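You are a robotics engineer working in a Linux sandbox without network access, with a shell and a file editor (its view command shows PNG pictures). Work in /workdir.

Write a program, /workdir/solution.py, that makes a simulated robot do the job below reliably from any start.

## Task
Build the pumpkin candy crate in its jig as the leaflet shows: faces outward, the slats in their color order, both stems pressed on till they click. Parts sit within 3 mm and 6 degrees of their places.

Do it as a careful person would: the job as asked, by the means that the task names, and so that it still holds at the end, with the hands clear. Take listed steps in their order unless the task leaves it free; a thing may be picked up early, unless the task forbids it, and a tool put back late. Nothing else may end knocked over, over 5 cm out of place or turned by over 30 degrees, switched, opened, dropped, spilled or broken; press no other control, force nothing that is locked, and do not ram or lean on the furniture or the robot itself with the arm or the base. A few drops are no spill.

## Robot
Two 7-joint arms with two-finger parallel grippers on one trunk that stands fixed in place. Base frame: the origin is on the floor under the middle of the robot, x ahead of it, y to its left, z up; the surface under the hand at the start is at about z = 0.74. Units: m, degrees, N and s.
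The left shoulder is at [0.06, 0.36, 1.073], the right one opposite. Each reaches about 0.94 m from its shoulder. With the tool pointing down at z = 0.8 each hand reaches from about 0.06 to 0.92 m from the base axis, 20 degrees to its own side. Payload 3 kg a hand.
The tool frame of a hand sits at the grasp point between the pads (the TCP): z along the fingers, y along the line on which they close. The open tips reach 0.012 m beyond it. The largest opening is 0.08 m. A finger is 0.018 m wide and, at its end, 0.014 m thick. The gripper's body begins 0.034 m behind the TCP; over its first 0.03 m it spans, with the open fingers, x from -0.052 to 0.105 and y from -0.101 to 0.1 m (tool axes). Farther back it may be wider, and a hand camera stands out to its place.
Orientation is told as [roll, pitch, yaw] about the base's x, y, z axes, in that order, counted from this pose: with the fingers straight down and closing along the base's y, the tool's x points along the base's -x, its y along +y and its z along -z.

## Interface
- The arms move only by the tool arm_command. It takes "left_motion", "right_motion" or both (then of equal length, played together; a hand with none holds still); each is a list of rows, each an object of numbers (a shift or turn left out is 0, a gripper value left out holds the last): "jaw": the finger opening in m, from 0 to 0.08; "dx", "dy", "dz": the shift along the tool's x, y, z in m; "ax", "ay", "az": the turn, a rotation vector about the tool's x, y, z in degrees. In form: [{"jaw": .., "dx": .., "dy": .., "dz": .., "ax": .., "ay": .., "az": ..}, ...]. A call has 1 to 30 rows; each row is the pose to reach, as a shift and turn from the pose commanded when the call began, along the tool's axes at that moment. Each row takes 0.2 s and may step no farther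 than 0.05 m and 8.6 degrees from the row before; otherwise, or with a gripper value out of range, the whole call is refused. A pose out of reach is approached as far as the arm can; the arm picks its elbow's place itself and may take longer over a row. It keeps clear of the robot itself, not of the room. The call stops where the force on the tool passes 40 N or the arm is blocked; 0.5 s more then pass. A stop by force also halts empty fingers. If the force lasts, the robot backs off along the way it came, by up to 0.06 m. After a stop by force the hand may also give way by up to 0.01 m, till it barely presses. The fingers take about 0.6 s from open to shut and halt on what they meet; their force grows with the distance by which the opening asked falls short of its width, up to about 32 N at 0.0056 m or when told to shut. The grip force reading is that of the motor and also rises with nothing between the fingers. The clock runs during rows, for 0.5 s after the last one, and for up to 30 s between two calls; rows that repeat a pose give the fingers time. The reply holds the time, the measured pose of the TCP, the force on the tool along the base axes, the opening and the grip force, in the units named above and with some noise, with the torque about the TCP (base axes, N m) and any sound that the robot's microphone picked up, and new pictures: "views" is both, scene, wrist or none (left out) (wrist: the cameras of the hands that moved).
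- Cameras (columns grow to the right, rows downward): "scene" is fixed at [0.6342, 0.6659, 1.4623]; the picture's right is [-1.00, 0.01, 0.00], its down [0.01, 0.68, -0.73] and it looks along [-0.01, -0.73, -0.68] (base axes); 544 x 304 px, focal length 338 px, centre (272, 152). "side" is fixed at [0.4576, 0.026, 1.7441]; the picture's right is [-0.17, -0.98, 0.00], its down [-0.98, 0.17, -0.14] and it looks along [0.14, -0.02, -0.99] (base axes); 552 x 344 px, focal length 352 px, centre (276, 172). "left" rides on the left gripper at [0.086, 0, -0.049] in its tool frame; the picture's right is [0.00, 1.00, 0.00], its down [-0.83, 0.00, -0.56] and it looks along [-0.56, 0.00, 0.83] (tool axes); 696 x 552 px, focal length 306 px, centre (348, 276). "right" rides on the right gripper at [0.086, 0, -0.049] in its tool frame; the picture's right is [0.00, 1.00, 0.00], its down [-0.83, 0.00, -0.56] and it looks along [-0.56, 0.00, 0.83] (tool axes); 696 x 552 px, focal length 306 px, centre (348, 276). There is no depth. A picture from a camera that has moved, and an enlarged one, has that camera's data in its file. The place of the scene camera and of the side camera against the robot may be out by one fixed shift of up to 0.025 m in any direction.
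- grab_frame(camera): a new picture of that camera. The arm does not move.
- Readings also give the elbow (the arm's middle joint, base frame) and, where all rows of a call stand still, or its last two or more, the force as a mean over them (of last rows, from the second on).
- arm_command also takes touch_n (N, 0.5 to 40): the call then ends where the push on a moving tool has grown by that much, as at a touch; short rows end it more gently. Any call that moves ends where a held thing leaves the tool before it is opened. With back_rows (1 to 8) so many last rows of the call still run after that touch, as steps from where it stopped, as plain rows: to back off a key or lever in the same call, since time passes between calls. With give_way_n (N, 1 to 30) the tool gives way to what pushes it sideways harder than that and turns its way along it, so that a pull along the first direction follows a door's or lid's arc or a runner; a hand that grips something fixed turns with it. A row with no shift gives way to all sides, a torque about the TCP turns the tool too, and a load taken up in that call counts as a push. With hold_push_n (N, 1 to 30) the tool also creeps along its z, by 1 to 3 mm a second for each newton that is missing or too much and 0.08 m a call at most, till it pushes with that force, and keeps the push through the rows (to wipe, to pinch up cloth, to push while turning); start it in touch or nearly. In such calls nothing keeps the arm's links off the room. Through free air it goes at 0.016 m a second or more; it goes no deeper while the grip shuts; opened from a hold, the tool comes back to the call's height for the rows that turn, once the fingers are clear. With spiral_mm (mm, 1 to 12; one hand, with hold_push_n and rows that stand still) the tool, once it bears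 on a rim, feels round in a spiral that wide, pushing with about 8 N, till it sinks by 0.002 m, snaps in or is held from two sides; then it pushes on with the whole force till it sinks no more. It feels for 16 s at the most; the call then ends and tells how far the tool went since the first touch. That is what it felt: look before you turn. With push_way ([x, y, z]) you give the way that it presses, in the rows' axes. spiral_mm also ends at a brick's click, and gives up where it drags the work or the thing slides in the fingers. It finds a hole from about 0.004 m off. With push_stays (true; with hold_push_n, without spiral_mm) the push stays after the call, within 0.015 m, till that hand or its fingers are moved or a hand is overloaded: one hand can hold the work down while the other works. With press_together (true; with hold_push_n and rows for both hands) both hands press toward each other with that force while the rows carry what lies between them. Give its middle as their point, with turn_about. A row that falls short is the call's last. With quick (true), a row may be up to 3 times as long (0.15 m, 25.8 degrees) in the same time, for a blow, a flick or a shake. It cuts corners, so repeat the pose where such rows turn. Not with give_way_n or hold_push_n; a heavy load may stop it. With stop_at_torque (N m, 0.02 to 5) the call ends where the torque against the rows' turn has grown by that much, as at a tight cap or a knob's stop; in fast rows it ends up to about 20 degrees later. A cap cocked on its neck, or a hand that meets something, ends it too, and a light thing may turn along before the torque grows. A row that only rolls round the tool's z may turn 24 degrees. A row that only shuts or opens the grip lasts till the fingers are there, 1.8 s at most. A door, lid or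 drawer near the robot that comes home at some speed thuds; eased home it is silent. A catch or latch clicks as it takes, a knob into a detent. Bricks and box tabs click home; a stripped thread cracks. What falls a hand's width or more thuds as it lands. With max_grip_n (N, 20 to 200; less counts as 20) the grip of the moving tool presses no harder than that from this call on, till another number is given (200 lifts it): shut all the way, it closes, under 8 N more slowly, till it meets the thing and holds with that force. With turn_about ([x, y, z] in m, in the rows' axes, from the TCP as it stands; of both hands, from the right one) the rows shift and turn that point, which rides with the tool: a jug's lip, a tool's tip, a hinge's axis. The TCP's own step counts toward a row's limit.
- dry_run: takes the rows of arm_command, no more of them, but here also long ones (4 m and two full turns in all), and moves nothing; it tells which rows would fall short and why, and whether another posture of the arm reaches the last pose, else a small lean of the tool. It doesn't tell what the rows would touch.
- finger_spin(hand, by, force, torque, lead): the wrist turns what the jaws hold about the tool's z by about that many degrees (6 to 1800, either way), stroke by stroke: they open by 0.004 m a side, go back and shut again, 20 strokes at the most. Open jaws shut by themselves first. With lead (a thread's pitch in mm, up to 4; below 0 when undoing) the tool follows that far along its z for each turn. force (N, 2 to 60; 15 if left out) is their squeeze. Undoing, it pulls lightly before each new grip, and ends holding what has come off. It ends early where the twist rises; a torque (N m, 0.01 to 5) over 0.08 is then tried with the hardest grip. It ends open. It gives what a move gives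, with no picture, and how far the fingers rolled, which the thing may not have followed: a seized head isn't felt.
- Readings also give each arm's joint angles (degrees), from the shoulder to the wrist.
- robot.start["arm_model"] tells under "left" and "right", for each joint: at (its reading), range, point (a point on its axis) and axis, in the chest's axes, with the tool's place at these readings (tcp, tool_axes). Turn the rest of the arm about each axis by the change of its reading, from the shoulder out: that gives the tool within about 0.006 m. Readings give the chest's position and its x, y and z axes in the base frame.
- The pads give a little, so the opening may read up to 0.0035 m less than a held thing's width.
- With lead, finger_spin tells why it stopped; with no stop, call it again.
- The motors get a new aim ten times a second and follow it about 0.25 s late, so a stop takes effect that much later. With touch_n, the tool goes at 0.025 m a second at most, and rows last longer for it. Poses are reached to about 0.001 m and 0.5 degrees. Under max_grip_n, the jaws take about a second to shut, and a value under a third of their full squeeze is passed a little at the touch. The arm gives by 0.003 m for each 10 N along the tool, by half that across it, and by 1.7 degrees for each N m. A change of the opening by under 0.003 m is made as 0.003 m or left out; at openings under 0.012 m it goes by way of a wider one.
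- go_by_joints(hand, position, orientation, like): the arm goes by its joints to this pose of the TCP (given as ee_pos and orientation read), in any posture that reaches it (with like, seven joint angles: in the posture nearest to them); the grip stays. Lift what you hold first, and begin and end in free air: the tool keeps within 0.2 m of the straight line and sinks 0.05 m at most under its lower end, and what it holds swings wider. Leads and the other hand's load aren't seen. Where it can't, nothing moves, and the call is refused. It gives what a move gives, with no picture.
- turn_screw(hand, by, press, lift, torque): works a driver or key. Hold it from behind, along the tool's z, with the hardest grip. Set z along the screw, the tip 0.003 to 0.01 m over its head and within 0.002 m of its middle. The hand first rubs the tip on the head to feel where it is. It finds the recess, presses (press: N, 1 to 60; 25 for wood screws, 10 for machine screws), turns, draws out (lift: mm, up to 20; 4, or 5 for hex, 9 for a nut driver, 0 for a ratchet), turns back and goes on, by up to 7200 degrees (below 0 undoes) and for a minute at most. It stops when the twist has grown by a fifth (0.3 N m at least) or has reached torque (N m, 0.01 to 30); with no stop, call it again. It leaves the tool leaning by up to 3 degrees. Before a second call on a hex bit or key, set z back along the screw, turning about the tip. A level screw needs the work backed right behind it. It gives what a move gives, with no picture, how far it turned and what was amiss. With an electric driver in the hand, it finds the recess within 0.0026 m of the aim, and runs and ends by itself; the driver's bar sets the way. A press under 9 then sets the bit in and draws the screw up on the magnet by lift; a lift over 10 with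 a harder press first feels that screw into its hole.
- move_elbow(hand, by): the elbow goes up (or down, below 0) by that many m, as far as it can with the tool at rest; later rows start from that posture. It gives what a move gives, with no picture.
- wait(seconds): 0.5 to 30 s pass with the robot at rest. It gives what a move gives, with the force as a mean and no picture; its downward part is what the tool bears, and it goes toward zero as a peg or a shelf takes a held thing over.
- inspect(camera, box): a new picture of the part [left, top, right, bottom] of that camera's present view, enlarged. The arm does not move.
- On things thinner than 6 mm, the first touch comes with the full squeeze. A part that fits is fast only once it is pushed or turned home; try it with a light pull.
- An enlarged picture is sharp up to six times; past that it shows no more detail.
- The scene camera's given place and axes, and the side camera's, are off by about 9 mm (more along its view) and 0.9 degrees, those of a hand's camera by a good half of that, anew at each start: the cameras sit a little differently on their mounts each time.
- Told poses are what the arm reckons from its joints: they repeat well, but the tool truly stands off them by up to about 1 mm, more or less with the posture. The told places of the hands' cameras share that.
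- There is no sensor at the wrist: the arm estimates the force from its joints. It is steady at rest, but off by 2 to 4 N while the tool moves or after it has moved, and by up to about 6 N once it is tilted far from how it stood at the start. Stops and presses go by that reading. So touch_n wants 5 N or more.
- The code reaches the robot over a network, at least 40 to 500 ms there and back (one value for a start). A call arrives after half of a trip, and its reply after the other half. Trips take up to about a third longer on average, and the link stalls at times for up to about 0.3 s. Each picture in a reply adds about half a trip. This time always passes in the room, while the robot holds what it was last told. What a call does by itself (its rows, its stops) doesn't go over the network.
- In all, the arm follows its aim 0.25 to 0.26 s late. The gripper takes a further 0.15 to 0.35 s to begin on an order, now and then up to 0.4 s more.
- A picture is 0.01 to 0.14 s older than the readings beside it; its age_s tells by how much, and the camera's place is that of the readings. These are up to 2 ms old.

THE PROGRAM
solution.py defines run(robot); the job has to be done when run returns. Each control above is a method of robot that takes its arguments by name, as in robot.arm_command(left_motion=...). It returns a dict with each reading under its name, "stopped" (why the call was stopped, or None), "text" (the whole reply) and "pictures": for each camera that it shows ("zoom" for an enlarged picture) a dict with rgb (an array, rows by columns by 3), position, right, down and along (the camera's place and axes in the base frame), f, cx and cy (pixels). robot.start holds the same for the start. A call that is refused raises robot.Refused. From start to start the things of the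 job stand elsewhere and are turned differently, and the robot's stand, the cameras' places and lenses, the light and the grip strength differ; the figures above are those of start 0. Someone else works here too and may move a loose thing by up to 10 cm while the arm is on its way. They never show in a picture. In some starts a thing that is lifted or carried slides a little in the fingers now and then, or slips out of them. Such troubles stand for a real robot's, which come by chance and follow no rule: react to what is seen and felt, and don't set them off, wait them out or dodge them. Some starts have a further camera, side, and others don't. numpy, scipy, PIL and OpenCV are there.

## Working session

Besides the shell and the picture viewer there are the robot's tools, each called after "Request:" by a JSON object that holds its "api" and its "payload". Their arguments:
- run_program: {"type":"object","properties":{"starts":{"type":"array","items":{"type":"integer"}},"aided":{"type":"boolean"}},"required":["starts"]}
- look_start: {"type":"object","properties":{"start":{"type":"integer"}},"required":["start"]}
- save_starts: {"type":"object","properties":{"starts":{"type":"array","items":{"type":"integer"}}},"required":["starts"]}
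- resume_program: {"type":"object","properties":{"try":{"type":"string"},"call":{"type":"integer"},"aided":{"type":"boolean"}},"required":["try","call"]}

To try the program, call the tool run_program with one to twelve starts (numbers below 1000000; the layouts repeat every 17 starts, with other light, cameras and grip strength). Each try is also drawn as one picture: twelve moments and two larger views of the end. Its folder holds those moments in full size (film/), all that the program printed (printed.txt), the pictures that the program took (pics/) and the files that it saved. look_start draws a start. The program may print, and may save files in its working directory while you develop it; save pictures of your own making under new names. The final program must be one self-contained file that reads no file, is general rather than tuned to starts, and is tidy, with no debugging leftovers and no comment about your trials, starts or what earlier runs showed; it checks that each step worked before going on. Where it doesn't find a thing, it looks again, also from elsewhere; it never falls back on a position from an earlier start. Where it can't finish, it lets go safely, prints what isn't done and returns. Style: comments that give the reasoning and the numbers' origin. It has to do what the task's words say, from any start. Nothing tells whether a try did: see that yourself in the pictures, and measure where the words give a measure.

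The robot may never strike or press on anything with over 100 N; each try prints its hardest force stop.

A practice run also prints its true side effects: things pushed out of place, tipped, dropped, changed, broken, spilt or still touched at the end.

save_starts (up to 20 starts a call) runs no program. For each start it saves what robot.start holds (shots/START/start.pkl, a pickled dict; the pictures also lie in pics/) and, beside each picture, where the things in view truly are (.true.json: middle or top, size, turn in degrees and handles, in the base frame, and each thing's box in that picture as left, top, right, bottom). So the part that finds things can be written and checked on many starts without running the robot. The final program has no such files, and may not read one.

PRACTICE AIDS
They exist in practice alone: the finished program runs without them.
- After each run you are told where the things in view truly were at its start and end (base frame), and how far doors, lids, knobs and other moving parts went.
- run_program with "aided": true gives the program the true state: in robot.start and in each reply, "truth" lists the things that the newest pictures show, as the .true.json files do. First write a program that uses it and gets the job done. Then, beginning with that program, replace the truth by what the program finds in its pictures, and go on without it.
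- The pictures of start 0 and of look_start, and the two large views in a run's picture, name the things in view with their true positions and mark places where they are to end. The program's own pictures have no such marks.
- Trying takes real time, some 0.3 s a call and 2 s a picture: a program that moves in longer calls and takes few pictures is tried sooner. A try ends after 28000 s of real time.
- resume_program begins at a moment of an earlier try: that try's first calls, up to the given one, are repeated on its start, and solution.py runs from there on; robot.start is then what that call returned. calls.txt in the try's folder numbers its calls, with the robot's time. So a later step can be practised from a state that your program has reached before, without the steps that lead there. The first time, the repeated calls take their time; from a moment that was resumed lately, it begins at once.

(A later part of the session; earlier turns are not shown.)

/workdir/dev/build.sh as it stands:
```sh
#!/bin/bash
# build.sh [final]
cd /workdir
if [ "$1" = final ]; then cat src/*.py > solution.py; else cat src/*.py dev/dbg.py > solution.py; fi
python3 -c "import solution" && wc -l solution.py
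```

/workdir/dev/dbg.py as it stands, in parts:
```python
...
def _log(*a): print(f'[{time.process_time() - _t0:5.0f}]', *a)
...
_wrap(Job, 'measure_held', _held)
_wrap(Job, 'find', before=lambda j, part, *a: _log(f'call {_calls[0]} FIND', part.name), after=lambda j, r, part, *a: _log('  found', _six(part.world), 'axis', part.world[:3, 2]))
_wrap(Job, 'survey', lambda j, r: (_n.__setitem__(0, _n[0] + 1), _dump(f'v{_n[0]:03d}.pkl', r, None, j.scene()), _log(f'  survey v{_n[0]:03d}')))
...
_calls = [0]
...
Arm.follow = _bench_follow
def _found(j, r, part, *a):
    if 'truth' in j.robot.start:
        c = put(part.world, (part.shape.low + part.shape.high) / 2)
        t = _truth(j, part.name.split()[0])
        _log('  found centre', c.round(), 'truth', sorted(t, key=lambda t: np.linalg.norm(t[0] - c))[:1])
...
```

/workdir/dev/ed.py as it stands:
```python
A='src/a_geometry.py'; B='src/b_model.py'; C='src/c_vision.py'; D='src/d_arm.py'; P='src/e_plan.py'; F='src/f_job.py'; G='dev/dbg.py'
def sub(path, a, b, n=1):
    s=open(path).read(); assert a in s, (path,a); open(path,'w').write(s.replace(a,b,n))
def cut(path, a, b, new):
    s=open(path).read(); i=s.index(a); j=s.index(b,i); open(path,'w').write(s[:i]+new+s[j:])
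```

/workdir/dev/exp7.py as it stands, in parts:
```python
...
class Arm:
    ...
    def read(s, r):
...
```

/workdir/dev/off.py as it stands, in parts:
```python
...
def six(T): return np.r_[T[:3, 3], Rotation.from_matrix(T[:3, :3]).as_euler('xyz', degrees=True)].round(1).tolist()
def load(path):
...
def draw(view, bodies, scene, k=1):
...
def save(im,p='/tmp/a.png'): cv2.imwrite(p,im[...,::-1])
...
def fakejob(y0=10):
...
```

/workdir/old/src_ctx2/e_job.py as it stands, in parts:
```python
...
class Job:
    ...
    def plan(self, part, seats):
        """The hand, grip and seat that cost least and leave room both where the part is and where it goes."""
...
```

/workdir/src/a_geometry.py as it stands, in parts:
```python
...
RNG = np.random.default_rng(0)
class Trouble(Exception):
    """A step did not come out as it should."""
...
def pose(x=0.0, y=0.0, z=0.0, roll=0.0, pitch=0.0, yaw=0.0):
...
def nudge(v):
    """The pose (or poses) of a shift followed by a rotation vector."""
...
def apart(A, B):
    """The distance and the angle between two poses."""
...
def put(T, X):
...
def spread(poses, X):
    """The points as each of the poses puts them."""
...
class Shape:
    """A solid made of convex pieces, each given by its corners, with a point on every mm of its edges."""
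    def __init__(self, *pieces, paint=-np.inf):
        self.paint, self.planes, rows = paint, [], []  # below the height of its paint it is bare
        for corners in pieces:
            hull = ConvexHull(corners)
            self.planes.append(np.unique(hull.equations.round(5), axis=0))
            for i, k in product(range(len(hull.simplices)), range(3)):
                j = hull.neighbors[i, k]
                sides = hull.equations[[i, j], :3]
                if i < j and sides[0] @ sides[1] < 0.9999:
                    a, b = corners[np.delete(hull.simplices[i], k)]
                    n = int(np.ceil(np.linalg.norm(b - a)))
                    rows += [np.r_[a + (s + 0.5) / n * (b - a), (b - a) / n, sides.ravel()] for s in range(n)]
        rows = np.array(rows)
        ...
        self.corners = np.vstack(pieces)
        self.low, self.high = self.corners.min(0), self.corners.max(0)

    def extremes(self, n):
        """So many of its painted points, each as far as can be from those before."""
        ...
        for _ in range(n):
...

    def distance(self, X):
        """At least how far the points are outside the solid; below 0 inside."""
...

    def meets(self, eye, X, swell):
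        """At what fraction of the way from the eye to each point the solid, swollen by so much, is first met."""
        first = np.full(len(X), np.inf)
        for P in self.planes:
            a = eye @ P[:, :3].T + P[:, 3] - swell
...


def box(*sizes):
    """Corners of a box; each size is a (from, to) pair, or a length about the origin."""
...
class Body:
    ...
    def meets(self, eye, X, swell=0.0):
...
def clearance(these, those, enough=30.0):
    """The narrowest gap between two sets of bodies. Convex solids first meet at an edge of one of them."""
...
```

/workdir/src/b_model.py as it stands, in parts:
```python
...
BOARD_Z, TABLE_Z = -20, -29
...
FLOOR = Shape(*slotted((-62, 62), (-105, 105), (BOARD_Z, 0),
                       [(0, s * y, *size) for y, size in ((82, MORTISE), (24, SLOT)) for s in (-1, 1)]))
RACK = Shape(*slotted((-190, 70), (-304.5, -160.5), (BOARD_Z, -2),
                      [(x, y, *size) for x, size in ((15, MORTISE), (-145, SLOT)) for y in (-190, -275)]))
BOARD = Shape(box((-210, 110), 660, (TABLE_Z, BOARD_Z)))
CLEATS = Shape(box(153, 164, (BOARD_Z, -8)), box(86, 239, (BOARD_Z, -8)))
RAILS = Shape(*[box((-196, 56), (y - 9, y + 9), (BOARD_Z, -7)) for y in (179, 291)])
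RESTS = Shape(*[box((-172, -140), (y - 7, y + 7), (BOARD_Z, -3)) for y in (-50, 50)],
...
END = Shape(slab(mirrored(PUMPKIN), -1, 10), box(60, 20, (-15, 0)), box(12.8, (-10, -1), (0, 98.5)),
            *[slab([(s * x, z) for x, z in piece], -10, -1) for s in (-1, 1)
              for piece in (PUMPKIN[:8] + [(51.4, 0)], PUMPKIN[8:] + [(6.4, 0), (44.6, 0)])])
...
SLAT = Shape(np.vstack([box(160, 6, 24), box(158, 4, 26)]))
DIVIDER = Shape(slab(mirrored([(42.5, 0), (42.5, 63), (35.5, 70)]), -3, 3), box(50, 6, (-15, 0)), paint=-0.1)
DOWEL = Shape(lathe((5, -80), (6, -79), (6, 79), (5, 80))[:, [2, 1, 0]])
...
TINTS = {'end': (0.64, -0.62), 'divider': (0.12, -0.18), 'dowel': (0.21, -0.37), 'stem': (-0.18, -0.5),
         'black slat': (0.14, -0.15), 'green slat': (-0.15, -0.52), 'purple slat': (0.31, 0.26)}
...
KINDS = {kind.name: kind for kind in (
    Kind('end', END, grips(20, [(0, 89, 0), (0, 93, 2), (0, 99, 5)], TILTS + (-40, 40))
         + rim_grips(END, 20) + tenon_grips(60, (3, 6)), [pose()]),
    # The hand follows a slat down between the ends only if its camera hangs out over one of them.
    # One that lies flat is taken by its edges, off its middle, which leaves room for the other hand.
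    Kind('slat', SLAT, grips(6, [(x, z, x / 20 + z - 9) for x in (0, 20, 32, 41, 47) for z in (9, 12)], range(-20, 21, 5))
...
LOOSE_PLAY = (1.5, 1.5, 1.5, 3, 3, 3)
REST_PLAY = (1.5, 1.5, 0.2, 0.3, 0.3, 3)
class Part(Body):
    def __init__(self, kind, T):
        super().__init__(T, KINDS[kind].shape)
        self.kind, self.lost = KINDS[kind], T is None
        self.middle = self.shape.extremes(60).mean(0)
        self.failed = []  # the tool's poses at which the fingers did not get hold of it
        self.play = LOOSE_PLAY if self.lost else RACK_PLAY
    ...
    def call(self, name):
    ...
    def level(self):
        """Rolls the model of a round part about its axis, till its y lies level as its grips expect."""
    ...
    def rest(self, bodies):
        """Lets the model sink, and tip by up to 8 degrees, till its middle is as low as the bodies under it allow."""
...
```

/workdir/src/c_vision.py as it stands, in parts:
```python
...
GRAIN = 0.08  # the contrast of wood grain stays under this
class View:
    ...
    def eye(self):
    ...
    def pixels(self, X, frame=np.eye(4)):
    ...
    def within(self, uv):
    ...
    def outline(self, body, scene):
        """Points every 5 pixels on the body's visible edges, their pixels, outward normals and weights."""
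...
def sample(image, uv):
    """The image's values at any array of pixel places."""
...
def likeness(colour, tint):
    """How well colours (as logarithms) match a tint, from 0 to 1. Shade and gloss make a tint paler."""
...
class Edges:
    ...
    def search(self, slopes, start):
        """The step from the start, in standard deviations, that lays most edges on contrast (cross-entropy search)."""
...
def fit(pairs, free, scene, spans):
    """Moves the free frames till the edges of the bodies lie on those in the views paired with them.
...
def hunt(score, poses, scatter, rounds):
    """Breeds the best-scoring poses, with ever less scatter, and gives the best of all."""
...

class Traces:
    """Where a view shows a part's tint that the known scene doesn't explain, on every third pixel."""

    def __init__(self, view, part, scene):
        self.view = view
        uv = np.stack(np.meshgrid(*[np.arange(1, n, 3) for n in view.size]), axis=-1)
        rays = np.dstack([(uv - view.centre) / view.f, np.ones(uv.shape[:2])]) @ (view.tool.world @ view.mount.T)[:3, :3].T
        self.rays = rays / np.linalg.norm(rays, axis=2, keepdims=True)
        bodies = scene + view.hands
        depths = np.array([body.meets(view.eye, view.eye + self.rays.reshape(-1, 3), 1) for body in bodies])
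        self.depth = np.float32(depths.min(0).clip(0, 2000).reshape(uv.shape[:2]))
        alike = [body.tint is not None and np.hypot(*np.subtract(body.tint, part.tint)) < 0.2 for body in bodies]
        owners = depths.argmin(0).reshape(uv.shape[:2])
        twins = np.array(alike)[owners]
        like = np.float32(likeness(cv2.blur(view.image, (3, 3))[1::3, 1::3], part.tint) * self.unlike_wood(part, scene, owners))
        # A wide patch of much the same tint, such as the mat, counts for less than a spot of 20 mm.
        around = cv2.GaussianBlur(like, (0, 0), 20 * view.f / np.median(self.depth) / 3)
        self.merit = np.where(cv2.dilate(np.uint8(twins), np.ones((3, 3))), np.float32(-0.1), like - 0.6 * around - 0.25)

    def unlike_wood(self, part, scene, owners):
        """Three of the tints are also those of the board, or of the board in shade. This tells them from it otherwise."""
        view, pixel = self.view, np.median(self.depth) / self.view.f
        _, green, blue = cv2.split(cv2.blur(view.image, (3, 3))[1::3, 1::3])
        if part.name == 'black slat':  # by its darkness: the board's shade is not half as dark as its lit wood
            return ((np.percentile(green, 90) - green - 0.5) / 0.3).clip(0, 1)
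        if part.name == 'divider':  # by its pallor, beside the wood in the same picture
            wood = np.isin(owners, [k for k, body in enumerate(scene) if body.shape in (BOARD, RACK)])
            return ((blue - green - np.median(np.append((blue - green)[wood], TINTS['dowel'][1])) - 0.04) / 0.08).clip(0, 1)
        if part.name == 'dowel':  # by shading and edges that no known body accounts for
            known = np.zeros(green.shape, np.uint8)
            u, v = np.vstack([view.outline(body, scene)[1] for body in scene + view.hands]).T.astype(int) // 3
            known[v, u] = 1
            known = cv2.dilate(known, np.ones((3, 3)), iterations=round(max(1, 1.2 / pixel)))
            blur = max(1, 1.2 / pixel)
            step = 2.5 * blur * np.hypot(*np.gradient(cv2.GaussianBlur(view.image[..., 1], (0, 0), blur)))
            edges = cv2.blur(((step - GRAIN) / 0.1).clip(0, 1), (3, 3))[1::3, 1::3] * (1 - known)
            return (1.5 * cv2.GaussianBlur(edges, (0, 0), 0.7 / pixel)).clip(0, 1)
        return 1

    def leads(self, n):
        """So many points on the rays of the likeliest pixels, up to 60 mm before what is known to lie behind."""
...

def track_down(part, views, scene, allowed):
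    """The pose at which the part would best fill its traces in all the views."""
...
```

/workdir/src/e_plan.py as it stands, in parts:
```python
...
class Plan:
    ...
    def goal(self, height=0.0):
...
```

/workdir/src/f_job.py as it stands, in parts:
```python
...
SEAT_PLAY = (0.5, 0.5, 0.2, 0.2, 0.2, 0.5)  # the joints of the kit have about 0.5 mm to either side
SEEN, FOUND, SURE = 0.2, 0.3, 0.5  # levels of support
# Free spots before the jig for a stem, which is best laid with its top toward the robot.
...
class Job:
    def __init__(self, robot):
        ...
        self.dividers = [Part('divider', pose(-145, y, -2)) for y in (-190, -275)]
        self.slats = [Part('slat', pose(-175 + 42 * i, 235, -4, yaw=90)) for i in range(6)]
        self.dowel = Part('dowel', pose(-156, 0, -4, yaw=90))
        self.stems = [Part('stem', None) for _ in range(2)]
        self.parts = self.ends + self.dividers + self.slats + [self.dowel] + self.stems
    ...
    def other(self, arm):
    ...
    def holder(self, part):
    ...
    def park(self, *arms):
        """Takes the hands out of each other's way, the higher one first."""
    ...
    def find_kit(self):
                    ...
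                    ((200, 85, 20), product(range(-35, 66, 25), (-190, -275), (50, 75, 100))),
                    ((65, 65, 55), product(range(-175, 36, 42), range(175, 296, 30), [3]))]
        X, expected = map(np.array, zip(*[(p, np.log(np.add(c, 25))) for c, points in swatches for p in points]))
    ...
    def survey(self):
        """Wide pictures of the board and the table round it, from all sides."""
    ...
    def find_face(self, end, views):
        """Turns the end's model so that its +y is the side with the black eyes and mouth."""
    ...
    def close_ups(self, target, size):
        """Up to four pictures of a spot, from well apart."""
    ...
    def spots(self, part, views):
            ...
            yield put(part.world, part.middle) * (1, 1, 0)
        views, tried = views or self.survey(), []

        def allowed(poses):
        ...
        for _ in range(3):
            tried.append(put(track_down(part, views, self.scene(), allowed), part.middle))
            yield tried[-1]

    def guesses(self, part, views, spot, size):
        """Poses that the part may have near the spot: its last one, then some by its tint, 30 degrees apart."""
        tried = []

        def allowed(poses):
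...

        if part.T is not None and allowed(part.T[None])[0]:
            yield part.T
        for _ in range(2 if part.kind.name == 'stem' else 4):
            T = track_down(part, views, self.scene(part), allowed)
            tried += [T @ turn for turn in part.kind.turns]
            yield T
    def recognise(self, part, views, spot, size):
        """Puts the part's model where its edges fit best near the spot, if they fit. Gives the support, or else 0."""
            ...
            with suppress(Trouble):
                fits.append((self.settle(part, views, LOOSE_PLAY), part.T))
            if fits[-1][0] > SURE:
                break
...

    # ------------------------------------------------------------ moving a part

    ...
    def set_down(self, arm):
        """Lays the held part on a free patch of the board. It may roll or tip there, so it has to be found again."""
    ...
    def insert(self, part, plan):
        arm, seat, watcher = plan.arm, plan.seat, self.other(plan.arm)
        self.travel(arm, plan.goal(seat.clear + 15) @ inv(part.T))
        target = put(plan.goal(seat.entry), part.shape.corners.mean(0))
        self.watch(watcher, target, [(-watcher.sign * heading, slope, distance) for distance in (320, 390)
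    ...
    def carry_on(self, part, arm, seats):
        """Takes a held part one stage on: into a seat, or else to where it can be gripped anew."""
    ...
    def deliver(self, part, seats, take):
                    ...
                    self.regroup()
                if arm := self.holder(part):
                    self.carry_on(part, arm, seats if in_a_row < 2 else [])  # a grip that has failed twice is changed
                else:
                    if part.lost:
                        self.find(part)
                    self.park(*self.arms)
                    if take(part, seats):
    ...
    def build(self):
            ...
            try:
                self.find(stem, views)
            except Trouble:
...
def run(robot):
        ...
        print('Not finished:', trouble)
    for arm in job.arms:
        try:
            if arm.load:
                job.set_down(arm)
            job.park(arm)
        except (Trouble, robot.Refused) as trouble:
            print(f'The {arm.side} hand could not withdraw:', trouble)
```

```bash
cd /workdir
cat > /tmp/e3.py <<'E'
exec(open('dev/ed.py').read())
cut(A,'    def extremes(self, n):','    def distance(self, X):','''    def extremes(self, n, above=-np.inf):
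        """So many of its points above that height, each as far as can be from those before."""
        X = self.points[self.points[:, 2] >= above]
        chosen, gaps = [], np.full(len(X), np.inf)
        for _ in range(n):
            chosen.append(X[gaps.argmax()])
            gaps = np.minimum(gaps, np.linalg.norm(X - chosen[-1], axis=1))
        return np.array(chosen)

''')
cut(A,'        first = np.full(len(X), np.inf)\n        for P in self.planes:','\n\ndef box','''        def entry(planes, A, B):
            a = A @ planes[:, :3].T + planes[:, 3] - swell
            rate = (B - A) @ planes[:, :3].T + 1e-9
            enters = np.where(rate < 0, -a / rate, 0).max(1).clip(0)
            return np.where(enters < np.where(rate > 0, -a / rate, np.inf).min(1), enters, np.inf)

        first = entry(self.bounds, eye, X)
        if (near := first < np.inf).any():
            A, B = np.broadcast_to(eye, X.shape)[near], X[near]
            first[near] = np.min([entry(planes, A, B) for planes in self.planes], axis=0)
        return first
''')
sub(A,"        self.low, self.high = self.corners.min(0), self.corners.max(0)\n","        self.low, self.high = self.corners.min(0), self.corners.max(0)\n        self.bounds = np.c_[np.vstack([np.eye(3), -np.eye(3)]), np.r_[-self.high, self.low]]\n")
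cut(B,'RAILS = Shape','CRATE = ','''# The slats wait on edge in two notched rails, the dowel in two forks, and the stems in two blocks.
NOTCHES = np.arange(-175, 36, 42)
TEETH = np.reshape(sorted([-196, *NOTCHES - 3.4, *NOTCHES + 3.4, 56]), (-1, 2))
RAILS = Shape(*[box(xs, (y - 9, y + 9), zs) for y in (179, 291)
                for xs, zs in [((-196, 56), (BOARD_Z, -17))] + [(tooth, (-17, -7)) for tooth in TEETH]])
RESTS = Shape(*[box((a, b), (y - 7, y + 7), (BOARD_Z, top)) for y in (-50, 50)
                for a, b, top in ((-172, -162.4, -3), (-162.4, -149.6, -10), (-149.6, -140, -3))],
              *[box((-167, -143), (y - 12, y + 12), (BOARD_Z, -7)) for y in (-122, 122)])
''')
sub(F,"[Part('slat', pose(-175 + 42 * i, 235, -4, yaw=90)) for i in range(6)]","[Part('slat', pose(x, 235, -4, yaw=90)) for x in NOTCHES]")
sub(F,"product(range(-175, 36, 42), range(175","product(NOTCHES, range(175")
sub(B,"self.middle = self.shape.extremes(60).mean(0)","self.middle = self.shape.extremes(60, self.shape.paint).mean(0)\n        self.haunts = [] if self.lost else [T]  # the slots and seats that it may fall into")
cut(C,'class Traces:','\n\n\n# ---' if False else 'def track_down','''class Traces:
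    """The signs of a part in a view, on every third pixel: its tint, and edges that the known scene doesn't explain."""

    def __init__(self, view, part, scene):
        self.view, bodies = view, scene + view.hands
        uv = np.stack(np.meshgrid(*[np.arange(1, n, 3) for n in view.size]), axis=-1)
        rays = np.dstack([(uv - view.centre) / view.f, np.ones(uv.shape[:2])]) @ (view.tool.world @ view.mount.T)[:3, :3].T
        self.rays = (rays / np.linalg.norm(rays, axis=2, keepdims=True)).reshape(-1, 3)
        depths = np.reshape([body.meets(view.eye, view.eye + self.rays, 1) for body in bodies], (-1, *uv.shape[:2]))
        self.depth, owners = np.float32(depths.min(0).clip(0, 2000)), depths.argmin(0)
        mm = view.f / np.median(self.depth)  # in pixels

        colour = cv2.blur(view.image, (3, 3))[1::3, 1::3]
        like, green, pallor = likeness(colour, part.tint), colour[..., 1], colour[..., 2] - colour[..., 1]
        if part.name == 'black slat':  # wood in grey shade has its tint, but is not half as dark as lit wood
            like *= ((np.percentile(green, 90) - green - 0.5) / 0.3).clip(0, 1)
        if part.name == 'divider':  # its white paint is only a little paler than the wood beside it
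            wood = np.array([body.shape in (BOARD, RACK) for body in bodies])[owners]
            like *= ((pallor - np.median(np.append(pallor[wood], TINTS['dowel'][1])) - 0.04) / 0.06).clip(0, 1)
        alike = [body.tint is not None and np.hypot(*np.subtract(body.tint, part.tint)) < 0.2 for body in bodies]
        twins = cv2.dilate(np.uint8(alike)[owners], np.ones((3, 3)))
        # A wide patch of much the same tint, such as the mat, counts for less than a spot of 20 mm.
        self.tint = np.float32(np.where(twins, -0.1, like - 0.6 * cv2.GaussianBlur(like, (0, 0), 20 * mm / 3) - 0.25))

        known, blur = np.zeros(green.shape, np.uint8), max(1, mm)
        known[tuple(np.vstack([view.outline(body, scene)[1] for body in bodies]).T[::-1].astype(int) // 3)] = 1
        unknown = 1 - cv2.dilate(known, np.ones((3, 3)), iterations=round(max(1, 0.8 * mm)))
        contrast = 2.5 * blur * np.linalg.norm(np.gradient(cv2.GaussianBlur(view.image, (0, 0), blur), axis=(0, 1)), axis=(0, 3))
        edges = cv2.blur((contrast / GRAIN / 1.5 - 1).clip(0, 1), (3, 3))[1::3, 1::3] * unknown
        edges = cv2.GaussianBlur(edges, (0, 0), 0.5 * mm)
        # Edges amid clutter, such as the leaflet's print, count for less, and so do those far from the tint.
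        clutter = cv2.GaussianBlur(edges, (0, 0), 20 * mm / 3)
        near = cv2.GaussianBlur(cv2.dilate(like, np.ones((3, 3))), (0, 0), 0.5 * mm)
        self.edges = np.float32(edges * near - clutter - 0.1 * unknown)

    def leads(self, n):
        """So many points on the rays of the likeliest pixels, up to 60 mm before what is known to lie behind."""
        odds = (self.tint.clip(0) + 0.5 * self.edges.clip(0)).ravel().astype(float) ** 2 + 1e-9
        k = RNG.choice(len(odds), n, p=odds / odds.sum())
        return self.view.eye + self.rays[k] * (self.depth.ravel()[k] - RNG.uniform(0, 60, n))[:, None]

    def score(self, signs, X):
        """The signs under each set of points; those that are hidden or out of the picture count against it a little.

        It grows with the set's area, or a thin part could stand edge-on anywhere within its trace.
        """
        uv, distance = self.view.pixels(X), np.linalg.norm(X - self.view.eye, axis=-1)
        shown = self.view.within(uv) & (distance < sample(self.depth, (uv - 1) / 3) + 4)
        spots = (uv - uv.mean(1, keepdims=True)) * distance.mean(1)[:, None, None] / self.view.f
        area = np.abs(np.linalg.det(spots.transpose(0, 2, 1) @ spots / X.shape[1])).clip(0, 1e7) ** 0.25
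        return np.where(shown, sample(signs, (uv - 1) / 3), -0.05).mean(-1) * area


''')
s=open(C).read(); i=s.index('def track_down')
open(C,'w').write(s[:i]+'''def track_down(part, traces, allowed):
    """The pose at which the part would best fill its traces in all the views."""
    painted, rim = 0.95 * (part.shape.extremes(40, part.shape.paint) - part.middle), part.shape.extremes(50) - part.middle

    def score(poses):
        A, B = spread(poses, painted), spread(poses, rim)
        return sum(t.score(t.tint, A) + t.score(t.edges, B) for t in traces) - 1e3 * ~allowed(poses)

    poses = nudge(np.c_[np.vstack([trace.leads(2000) for trace in traces]), np.zeros((2000 * len(traces), 3))])
    poses[:, :3, :3] = Rotation.random(len(poses), random_state=RNG).as_matrix()
    return hunt(score, poses, np.array([10, 10, 10, 25, 25, 25]), 9) @ pose(*-part.middle)


''')
sub(F,"        views, tried = views or self.survey(), []\n","        traces, tried = [Traces(view, part, self.scene()) for view in views or self.survey()], []\n")
sub(F,"track_down(part, views, self.scene(), allowed), part.middle","track_down(part, traces, allowed), part.middle")
sub(F,'''its last one, then some by its tint, 30 degrees apart."""
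        tried = []
''','''those it had or may fall into, then some by its traces."""
        traces, tried = [Traces(view, part, self.scene()) for view in views], []
''')
sub(F,'''        if part.T is not None and allowed(part.T[None])[0]:
            yield part.T
        for _ in range(2 if part.kind.name == 'stem' else 4):
            T = track_down(part, views, self.scene(part), allowed)
''','''        yield from [T for T in part.haunts + [part.T] if T is not None and allowed(T[None])[0]]
        for _ in range(2 if part.kind.name == 'stem' else 4):  # each turned 30 degrees from those before
            T = track_down(part, traces, allowed)
''')
sub(F,'''                fits.append((self.settle(part, views, LOOSE_PLAY), part.T))
            if fits''','''                seen = self.settle(part, views, LOOSE_PLAY)
                # A true fit neither hovers nor cuts into anything, though it may lie on a thing that isn't modelled.
                doubt = np.clip(abs(clearance([part], self.scene(part))) - 2.5, 0, 5) * 0.04
                fits.append((seen - doubt, part.T))
            if fits''')
sub(F,"        arm, seat, watcher = plan.arm, plan.seat, self.other(plan.arm)\n","        arm, seat, watcher = plan.arm, plan.seat, self.other(plan.arm)\n        part.haunts[1:] = [plan.goal()]\n")
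E
python3 /tmp/e3.py && dev/build.sh
cat > /tmp/cases.py <<'E'
import re,glob,pickle,ast
out=[]
for r in ['018_start2','018_start5','019_start0','020_start0','017_start0','021_start21','021_start35','021_start23','021_start24']:
    try: L=open(f'/workdir/runs/{r}/log.txt').read().splitlines()
    except: continue
    for i,l in enumerate(L):
        m=re.search(r'  found (\[.*?\]) axis',l)
        if m:
            k=re.search(r'(v\d+) sup ([\d.]+) ([a-z ]+) \[',L[i-1])
            if k and k[3]!='divider': out.append((f'{r}/{k[1]}',k[3],ast.literal_eval(m[1])))
out+=[('021_start21/v076','divider',[-120.6,-132.7,-8.5,-81.9,12.3,13.4]),('022_start24/v064','divider',[-145,-190,-2,0,0,0]),('022_start23/v063','divider',[-145,-190,-2,0,0,0])]
pickle.dump(out,open('/workdir/dev/cases.pkl','wb'))
for i,o in enumerate(out): print(i,o[0],o[1],end=' | ')
E
python3 /tmp/cases.py
cat > dev/rec.py <<'E'
exec(open('/workdir/dev/off.py').read())
j=fakejob(); cases=pickle.load(open('/workdir/dev/cases.pkl','rb'))
for n in eval(sys.argv[1]):
    p,kind,ref=cases[n]; ref=pose(*ref)
    views,b,scene=load(f'/workdir/runs/{p}.pkl')
    sc=[x for x in scene if x is not b]
    st=Part(kind.split()[-1],None); st.call(kind); spot=put(ref,st.middle)+(15,-10,0); t=time.time(); st.lost=True
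    j.scene=lambda *w:sc+[st]*(not st.lost and st not in w); j.landmarks=lambda:[x for x in sc if x.shape in (FLOOR,BOARD,RACK,END,SLAT,DOWEL,DIVIDER)]
    def err(T):
        k=st.kind.axis; d=np.linalg.norm(put(T,st.middle)-put(ref,st.middle))
        if k is not None:
            c=T[:3,k]@ref[:3,k]; a=np.degrees(np.arccos(np.clip(abs(c) if k==0 else c,-1,1)))
        else: a=min(apart(T@u,ref)[1] for u in st.kind.turns)
        return f'{d:.0f}/{a:.0f}'
    _s=Job.settle; log=[]
    def settle(*a):
        g=err(st.T); s=_s(j,*a); log.append(f'{g}>{err(st.T)} {s:.2f} c{clearance([st],sc):.0f}'); return s
    j.settle=settle
    s=j.recognise(st,views,spot,np.ptp(st.shape.corners,axis=0).max()+30)
    print(n,kind,'OK' if s else 'LOST',s and err(st.T),f'{time.time()-t:.0f}s |',' | '.join(log),flush=True)
    if s and len(sys.argv)>2: save(np.hstack([cv2.resize(draw(v,[st],sc+[st]),(520,412)) for v in views[:4]]))
E
```

```text
1614 solution.py
0 018_start2/v006 stem | 1 018_start2/v009 stem | 2 018_start2/v013 stem | 3 018_start2/v017 stem | 4 018_start2/v021 stem | 5 018_start2/v025 stem | 6 018_start2/v029 stem | 7 018_start2/v033 stem | 8 018_start2/v037 stem | 9 018_start2/v041 stem | 10 018_start2/v045 stem | 11 018_start5/v005 stem | 12 018_start5/v008 stem | 13 018_start5/v012 stem | 14 018_start5/v016 stem | 15 018_start5/v020 stem | 16 018_start5/v024 stem | 17 018_start5/v028 stem | 18 018_start5/v032 stem | 19 018_start5/v036 stem | 20 018_start5/v040 stem | 21 018_start5/v044 stem | 22 018_start5/v059 end | 23 018_start5/v076 black slat | 24 018_start5/v078 black slat | 25 018_start5/v080 black slat | 26 018_start5/v082 black slat | 27 018_start5/v084 black slat | 28 018_start5/v086 black slat | 29 018_start5/v109 green slat | 30 018_start5/v118 green slat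 | 31 018_start5/v130 green slat | 32 018_start5/v147 green slat | 33 018_start5/v156 green slat | 34 018_start5/v206 purple slat | 35 017_start0/v006 stem | 36 017_start0/v009 stem | 37 021_start21/v006 stem | 38 021_start21/v008 stem | 39 021_start21/v017 stem | 40 021_start21/v057 purple slat | 41 021_start35/v006 stem | 42 021_start35/v009 stem | 43 021_start35/v020 stem | 44 021_start35/v099 stem | 45 021_start23/v005 stem | 46 021_start23/v007 stem | 47 021_start23/v088 stem | 48 021_start24/v005 stem | 49 021_start24/v008 stem | 50 021_start21/v076 divider | 51 022_start24/v064 divider | 52 022_start23/v063 divider | 
```

```bash
cd /workdir && export OMP_NUM_THREADS=1 OPENBLAS_NUM_THREADS=1; (python3 dev/rec.py "[50,51,52,22,23,29,31]" > /tmp/r1.txt 2>&1 & python3 dev/rec.py "[34,40,0,35,36,41,42,48,49]" > /tmp/r2.txt 2>&1; wait); cat /tmp/r1.txt /tmp/r2.txt | cut -c1-200
```

```text
50 divider OK 0/0 4s | 1/3>0/0 0.62 c-0
51 divider OK 3/0 4s | 3/2>3/0 0.55 c-0
52 divider OK 2/0 10s | 16/90>17/90 0.57 c-5 | 8/179>9/180 0.41 c-0 | 2/1>2/0 0.60 c-1
22 end OK 0/0 14s | 3/179>2/180 0.26 c-0 | 1/2>0/0 0.46 c0 | 17/158>12/163 0.21 c-1 | 8/118>9/115 0.19 c-9
23 black slat OK 1/5 4s | 5/17>1/5 0.62 c-2
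29 green slat OK 12/0 14s | 12/3>12/0 0.50 c-4 | 10/34>12/0 0.50 c-5 | 17/89>16/83 0.27 c-5 | 22/40>21/44 0.34 c-10
31 green slat OK 6/0 14s | 6/4>6/0 0.48 c-5 | 9/34>8/3 0.43 c-5 | 29/34>27/0 0.46 c-5 | 15/32>13/3 0.44 c-5
34 purple slat OK 1/10 15s | 24/4>24/0 0.44 c-4 | 3/39>1/10 0.47 c-1 | 21/28>20/0 0.45 c-4 | 36/33>35/26 0.26 c-5
40 purple slat OK 4/1 13s | 4/5>4/1 0.40 c0 | 18/60>18/37 0.24 c-7 | 7/33>8/12 0.30 c-2 | 15/44>16/39 0.24 c-9
0 stem LOST 0 7s | 1/1>1/0 0.38 c-6 | 2/154>2/154 0.11 c-5
35 stem LOST 0 7s | 1/3>0/0 0.38 c-6 | 2/150>14/152 0.19 c-6
36 stem OK 0/0 7s | 1/6>0/0 0.43 c0 | 4/24>1/0 0.42 c0
41 stem LOST 0 7s | 1/3>0/0 0.42 c-6 | 1/153>1/153 0.14 c-5
42 stem OK 1/0 4s | 2/8>1/0 0.32 c0 | 4/23>6/23 0.16 c-1
48 stem LOST 0 7s | 1/2>0/0 0.40 c-6 | 1/152>1/152 0.13 c-4
49 stem OK 1/0 7s | 2/1>0/0 0.36 c0 | 4/29>1/0 0.37 c0
```

```bash
cd /workdir && grep -A1 -E "found \[" runs/018_start5/log.txt | grep -E "found" | tail -16 | cut -c9-150; python3 dev/rec.py "[29]" 1; cp /tmp/a.png /tmp/b.png;  python3 dev/rec.py "[34]" 1; python3 -c "
import cv2,numpy as np; cv2.imwrite('/tmp/a.png',np.vstack([cv2.imread('/tmp/b.png'),cv2.imread('/tmp/a.png')]))"
```

```text
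  found [-105.2, 91.8, -14.8, -79.7, -0.0, 99.6] axis [-0.97 -0.16  0.18]
  found centre [-105.   92.  -15.] truth [([-104.0, 84.0, -17.0], -80.0, 90)]
  found [-103.9, 84.3, -16.9, 89.8, -0.0, 99.6] axis [0.99 0.17 0.  ]
  found centre [-104.   84.  -17.] truth [([-104.0, 84.0, -17.0], -80.0, 90)]
  found [-47.8, 8.0, 13.1, 179.4, 0.1, 90.0] axis [ 0.01 -0.   -1.  ]
  found centre [-48.   8.  13.] truth [([-48.0, -1.0, 13.0], -90.0, 0)]
  found [-48.6, -9.9, 13.0, 179.4, 0.1, 90.1] axis [ 0.01 -0.   -1.  ]
  found centre [-49. -10.  13.] truth [([-48.0, -1.0, 13.0], -90.0, 0)]
  found [-47.9, -6.5, 13.0, 0.6, -0.1, -89.7] axis [-0.01  0.    1.  ]
  found centre [-48.  -7.  13.] truth [([-48.0, -1.0, 13.0], -90.0, 0)]
  found [-47.9, -0.3, 13.0, 179.9, -0.1, 90.2] axis [ 0.  0. -1.]
  found centre [-48.  -0.  13.] truth [([-48.0, -1.0, 13.0], -90.0, 0)]
  found [-47.5, 7.4, 13.0, 0.7, 0.0, -89.8] axis [-0.01 -0.    1.  ]
  found centre [-48.   7.  13.] truth [([-47.0, -1.0, 13.0], -90.0, 0)]
  found [-96.4, 135.8, -5.7, 96.7, 3.3, -125.5] axis [-0.8   0.58 -0.12]
  found centre [-96. 136.  -6.] truth [([-96.0, 135.0, -8.0], -126.0, 92)]
29 green slat OK 2/0 15s | 2/3>2/0 0.50 c-4 | 29/34>31/1 0.45 c-5 | 5/39>7/11 0.47 c-5 | 25/47>25/45 0.27 c-9
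34 purple slat OK 1/10 15s | 24/4>24/0 0.44 c-4 | 3/39>1/10 0.47 c-1 | 21/28>20/0 0.45 c-4 | 36/33>35/26 0.26 c-5
```

View /tmp/a.png

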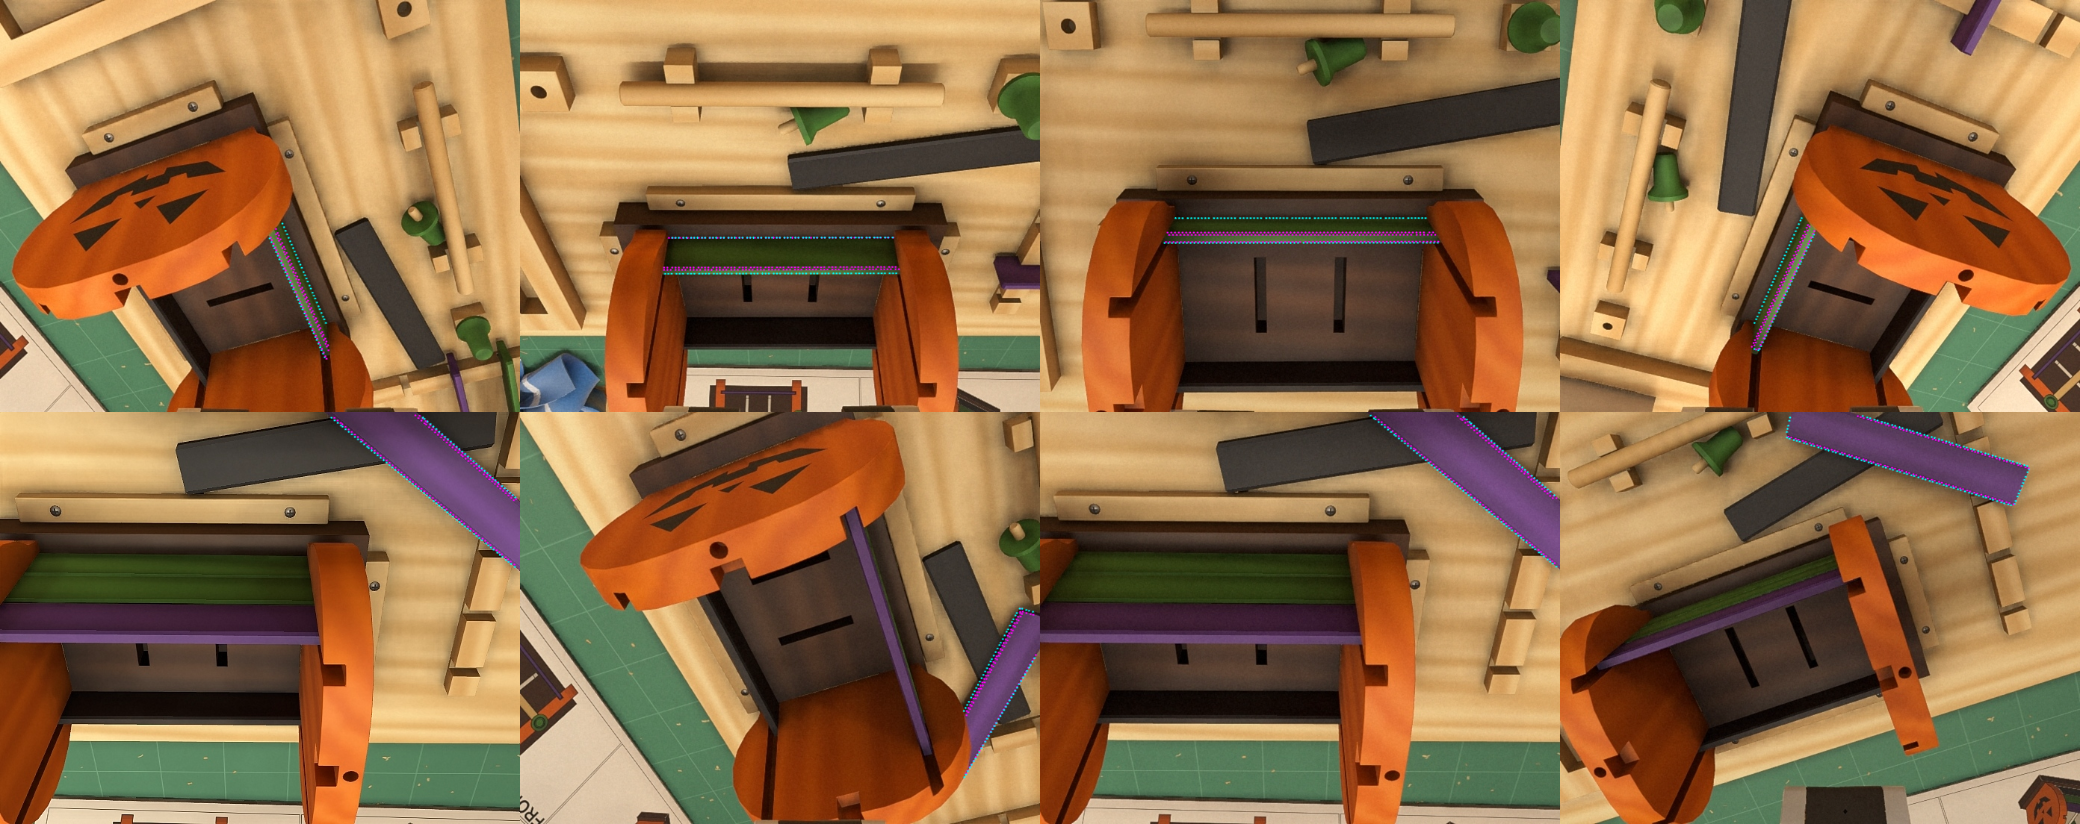

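```bash
cd /workdir && cat > /tmp/e4.py <<'E'
exec(open('dev/ed.py').read())
sub(B,"        self.haunts = [] if self.lost else [T]  # the slots and seats that it may fall into\n","")
sub(B,"    def __init__(self, kind, T):\n        super().__init__(T, KINDS[kind].shape)\n        self.kind, self.lost = KINDS[kind], T is None\n",
 "    def __init__(self, kind, *homes):\n        \"\"\"homes are the slots in which it may wait. A stem may lie anywhere, so it begins as lost.\"\"\"\n        self.kind, self.homes, self.lost = KINDS[kind], homes, kind == 'stem'\n        super().__init__(None if self.lost else homes[0], self.kind.shape)\n")
sub(F,"Part('stem', None)","Part('stem', pose(-155, 122, -7), pose(-155, -122, -7))")
sub(F,"        part.haunts[1:] = [plan.goal()]\n","")
sub(F,"SEEN, FOUND, SURE = 0.2, 0.3, 0.5","SEEN, FOUND, SURE = 0.2, 0.25, 0.5")
cut(F,"    def guesses(self","    # ------------------------------------------------------------ moving",'''    def guesses(self, part, views, spot, likely):
        """Poses that the part may have near the spot: the likely ones, then some by its traces, 30 degrees apart."""
        traces, tried = [Traces(view, part, self.scene()) for view in views], []

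        def allowed(poses):
            fresh = [(poses[:, :3, :3] * T[:3, :3]).sum((1, 2)) < 1 + 2 * np.cos(np.radians(30)) for T in tried]
            return (np.linalg.norm(poses[:, :3, 3] - spot, axis=1) < part.size + 30) & np.all(fresh, axis=0)

        yield from [T for T in likely if T is not None and allowed(T[None])[0]]
        for _ in range(2 if part in self.stems else 4):
            T = track_down(part, traces, allowed)
            tried += [T @ turn for turn in part.kind.turns]
            yield T

    def recognise(self, part, views, spot, slots):
        """Puts the part's model where its edges fit best near the spot. Gives the support, or 0 if it isn't there."""
        fits = [(FOUND, part.T)]
        for T in self.guesses(part, views, spot, [part.T, *slots]):
            part.T, part.lost = T, False
            with suppress(Trouble):
                seen = self.settle(part, views, LOOSE_PLAY)
                # A true fit neither hovers nor cuts into anything, though it may lie on a thing that isn't modelled.
                if all(np.linalg.norm(put(slot, part.middle) - put(part.T, part.middle)) > 3 for slot in slots):
                    seen -= 0.04 * np.clip(abs(clearance([part], self.scene(part))) - 2.5, 0, 5)
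                fits.append((seen, part.T))
            if fits[-1][0] > SURE:
                break
        best, part.T = max(fits, key=lambda fit: fit[0])
        part.lost = best == FOUND
        return 0 if part.lost else best

    def find(self, part, seats=(), views=None):
        """Finds a part that may lie anywhere and anyhow: by its traces from afar, then by its edges from near."""
        slots = [*part.homes, *[seat.where() for seat in seats]]
        for spot in self.spots(part, views):
            for _ in range(2):  # if it turns out to lie at the pictures' edge, they are taken anew
                part.lost, near = True, self.close_ups(spot, part.size + 30)
                best = len(near) > 1 and self.recognise(part, near, spot, slots)
                if not best or np.hypot(*(put(part.T, part.middle) - spot)[:2]) < 50:
                    break
                spot = put(part.T, part.middle)
            if best:
                part.play, seen = REST_PLAY, part.T
                # Shadows can bend the fit of a thin part, so its height and slope are taken from what it rests on.
                for _ in range(3):
                    part.rest(self.scene(part))
                if self.settle(part, near, REST_PLAY) < best - 0.06:
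                    part.T, part.play = seen, LOOSE_PLAY
                if part in self.ends:
                    self.find_face(part, near)
                return part.level()
        raise Trouble('it is nowhere to be seen')

''')
sub(B,"        self.failed = []","        self.size = (self.shape.high - self.shape.low).max()\n        self.failed = []")
sub(F,"self.find(stem, views)","self.find(stem, views=views)")
sub(F,"                        self.find(part)\n","                        self.find(part, seats)\n")
sub(F,'''                if arm := self.holder(part):
                    self.carry_on(part, arm, seats if in_a_row < 2 else [])  # a grip that has failed twice is changed
''','''                arm = self.holder(part)
                if arm and in_a_row > 1:  # what has failed twice is begun afresh, with a new look and a new grip
                    self.set_down(arm)
                elif arm:
                    self.carry_on(part, arm, seats)
''')
sub(F,'''    for arm in job.arms:
        try:
            if arm.load:
                job.set_down(arm)
            job.park(arm)
''','''    for arm in sorted(job.arms, key=lambda arm: arm.load is not None):
        try:
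            job.park(arm)
            if arm.load:
                job.set_down(arm)
                job.park(arm)
''')
sub(G,"before=lambda j, part, *a: _log(f'call {_calls[0]} FIND', part.name), after=lambda j, r, part, *a: _log(","before=lambda j, part, *a, **k: _log(f'call {_calls[0]} FIND', part.name), after=lambda j, r, part, *a, **k: _log(")
sub(G,"def _found(j, r, part, *a):","def _found(j, r, part, *a, **k):")
sub('dev/rec.py',"st=Part(kind.split()[-1],None); st.call(kind);","st=Part(kind.split()[-1],None); st.call(kind); j.stems=[st]*(kind=='stem');")
sub('dev/rec.py',"spot,np.ptp(st.shape.corners,axis=0).max()+30)","spot,[pose(-155,122,-7),pose(-155,-122,-7)] if kind=='stem' else [])")
E
python3 /tmp/e4.py && dev/build.sh; export OMP_NUM_THREADS=1 OPENBLAS_NUM_THREADS=1; (python3 dev/rec.py "[0,35,41,48,37,38,39]" > /tmp/r1.txt 2>&1 & python3 dev/rec.py "[42,43,44,45,46,47,49]" > /tmp/r2.txt 2>&1; wait); cat /tmp/r1.txt /tmp/r2.txt | cut -c1-200
cat > dev/wide.py <<'E'
exec(open('/workdir/dev/off.py').read())
j=fakejob()
for a in sys.argv[1:]:
    p,kind=a.split(':')
    views,_,scene=load(f'/workdir/runs/{p}.pkl')
    part=Part(kind.split()[-1],None); part.call(kind); part.lost=True
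    drop=[b for b in scene if b.shape is part.shape and (b.tint==part.tint or b.tint is None)]
    sc=[b for b in scene if b is not drop[0]] if drop and kind!='stem' else scene
    j.scene=lambda *w:sc; t=time.time()
    print(a,drop and six(drop[0].world)[:3],[s.round().tolist() for s in j.spots(part,views)],round(time.time()-t),flush=True)
E
grep survey runs/022*/log.txt | head -3; python3 dev/wide.py 022_start24/v001:stem 022_start24/v001:dowel 022_start23/v001:stem 022_start23/v001:dowel 022_start23/v001:divider
```

```text
1624 solution.py
0 stem OK 1/0 8s | 1/0>0/0 0.38 c-6 | 1/1>1/0 0.39 c-6 | 3/153>2/151 0.15 c-4
35 stem OK 0/0 9s | 1/0>0/0 0.38 c-6 | 1/3>0/0 0.38 c-6 | 2/158>14/152 0.19 c-6
41 stem OK 1/0 9s | 1/0>1/0 0.42 c-6 | 1/3>0/0 0.42 c-6 | 2/154>1/152 0.13 c-6
48 stem OK 1/0 8s | 1/0>1/0 0.41 c-6 | 0/2>0/0 0.40 c-6 | 1/152>1/151 0.13 c-4
37 stem OK 0/0 9s | 37/103>37/103 0.02 c-6 | 1/5>1/0 0.38 c-0 | 4/26>0/0 0.38 c-0
38 stem OK 0/0 7s | 1/2>0/0 0.46 c-0 | 3/28>1/0 0.46 c-0
39 stem OK 0/0 8s | 0/3>0/0 0.39 c-0 | 3/28>1/0 0.39 c-0
42 stem OK 1/0 4s | 3/9>1/0 0.33 c0 | 4/39>3/40 0.15 c-5
43 stem OK 1/0 8s | 62/103>63/103 0.02 c-6 | 1/5>0/0 0.40 c-0 | 2/25>1/0 0.40 c-0
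44 stem OK 1/0 8s | 54/103>54/103 0.02 c-6 | 0/3>0/0 0.37 c0 | 5/26>1/0 0.38 c0
45 stem OK 0/0 9s | 1/0>0/0 0.43 c-6 | 0/1>0/0 0.42 c-6 | 2/150>2/149 0.13 c-6
46 stem OK 1/0 7s | 1/2>0/0 0.45 c0 | 4/30>1/0 0.46 c0
47 stem OK 1/0 8s | 54/103>54/103 0.02 c-6 | 1/3>0/0 0.43 c0 | 5/33>1/0 0.43 c0
49 stem OK 1/0 7s | 2/1>1/0 0.37 c0 | 5/32>1/0 0.36 c0
runs/022_start23/log.txt:[    5]   survey v001
runs/022_start24/log.txt:[    5]   survey v001
022_start24/v001:stem [] [[-154.0, 119.0, 6.0], [-232.0, -228.0, -19.0], [-59.0, 188.0, 11.0]] 21
022_start24/v001:dowel [-156.0, 0.0, -4.0] [[-74.0, 6.0, -4.0], [-74.0, -24.0, -3.0], [-75.0, 32.0, -2.0]] 22
022_start23/v001:stem [] [[-156.0, 122.0, 6.0], [-57.0, 188.0, 10.0], [-14.0, -349.0, -22.0]] 21
022_start23/v001:dowel [-156.0, 0.0, -4.0] [[-73.0, -8.0, -3.0], [-72.0, 22.0, -2.0], [-72.0, 53.0, -4.0]] 21
022_start23/v001:divider [-145.0, -190.0, -2.0] [[170.0, 231.0, 9.0], [178.0, 223.0, -22.0], [163.0, 196.0, 20.0]] 21
```

```bash
cd /workdir && cat > /tmp/e5.py <<'E'
exec(open('dev/ed.py').read())
sub(B,"CLEATS = Shape(box(153, 164, (BOARD_Z, -8)), box(86, 239, (BOARD_Z, -8)))","CLEATS = Shape(*[cleat * (s, s, 1) for s in (-1, 1)\n                 for cleat in (box((62.5, 76.5), 164, (BOARD_Z, -8)), box(86, (105.5, 119.5), (BOARD_Z, -8)))])")
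sub(F,'''            fresh = [(poses[:, :3, :3] * T[:3, :3]).sum((1, 2)) < 1 + 2 * np.cos(np.radians(30)) for T in tried]
''','''            fresh = [((poses[:, :3, :3] * T[:3, :3]).sum((1, 2)) < 1 + 2 * np.cos(np.radians(30)))
                     | (np.linalg.norm(poses[:, :3, 3] - put(T, part.middle), axis=1) > part.size / 3) for T in tried]
''')
sub(F,"the likely ones, then some by its traces, 30 degrees apart.","the likely ones, then some by its traces, well apart.")
E
python3 /tmp/e5.py; cat > /tmp/t16.py <<'E'
exec(open('dev/off.py').read())
views,_,scene=load('runs/022_start24/v001.pkl')
sc=[b for b in scene if b.shape is not DOWEL]; part=Part('dowel',pose()); ims=[]
T=pose(-156,0,-4,yaw=90); F=pose(-74,0,-4,yaw=90)
for v in views:
    t=Traces(v,part,sc); rim=part.shape.extremes(50)
    print([round(float(t.score(m,spread(X[None],rim))[0]),2) for X in (T,F) for m in (t.tint,t.edges)],end=' ')
    e=cv2.resize(t.edges,None,fx=2,fy=2); ims.append(np.uint8(np.dstack([(-e*3).clip(0,1),(e*1.5).clip(0,1),(e*1.5).clip(0,1)])*255))
save(np.vstack([np.hstack(ims[:3]),np.hstack(ims[3:6])]))
E
python3 /tmp/t16.py
```

```text
[2.37, 2.04, 3.76, 0.05] [1.17, 0.72, 3.9, -0.09] [1.22, -0.07, 2.51, -0.2] [1.94, 1.19, 1.08, -0.32] [2.35, 0.89, 3.43, -0.09] [2.5, 1.11, 3.33, 0.23] [0.57, 0.13, 3.23, -0.13] [1.84, -0.27, 2.36, -0.19] [1.91, 1.36, 1.06, -0.23] [2.3, 2.06, 3.49, 0.08] 
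```

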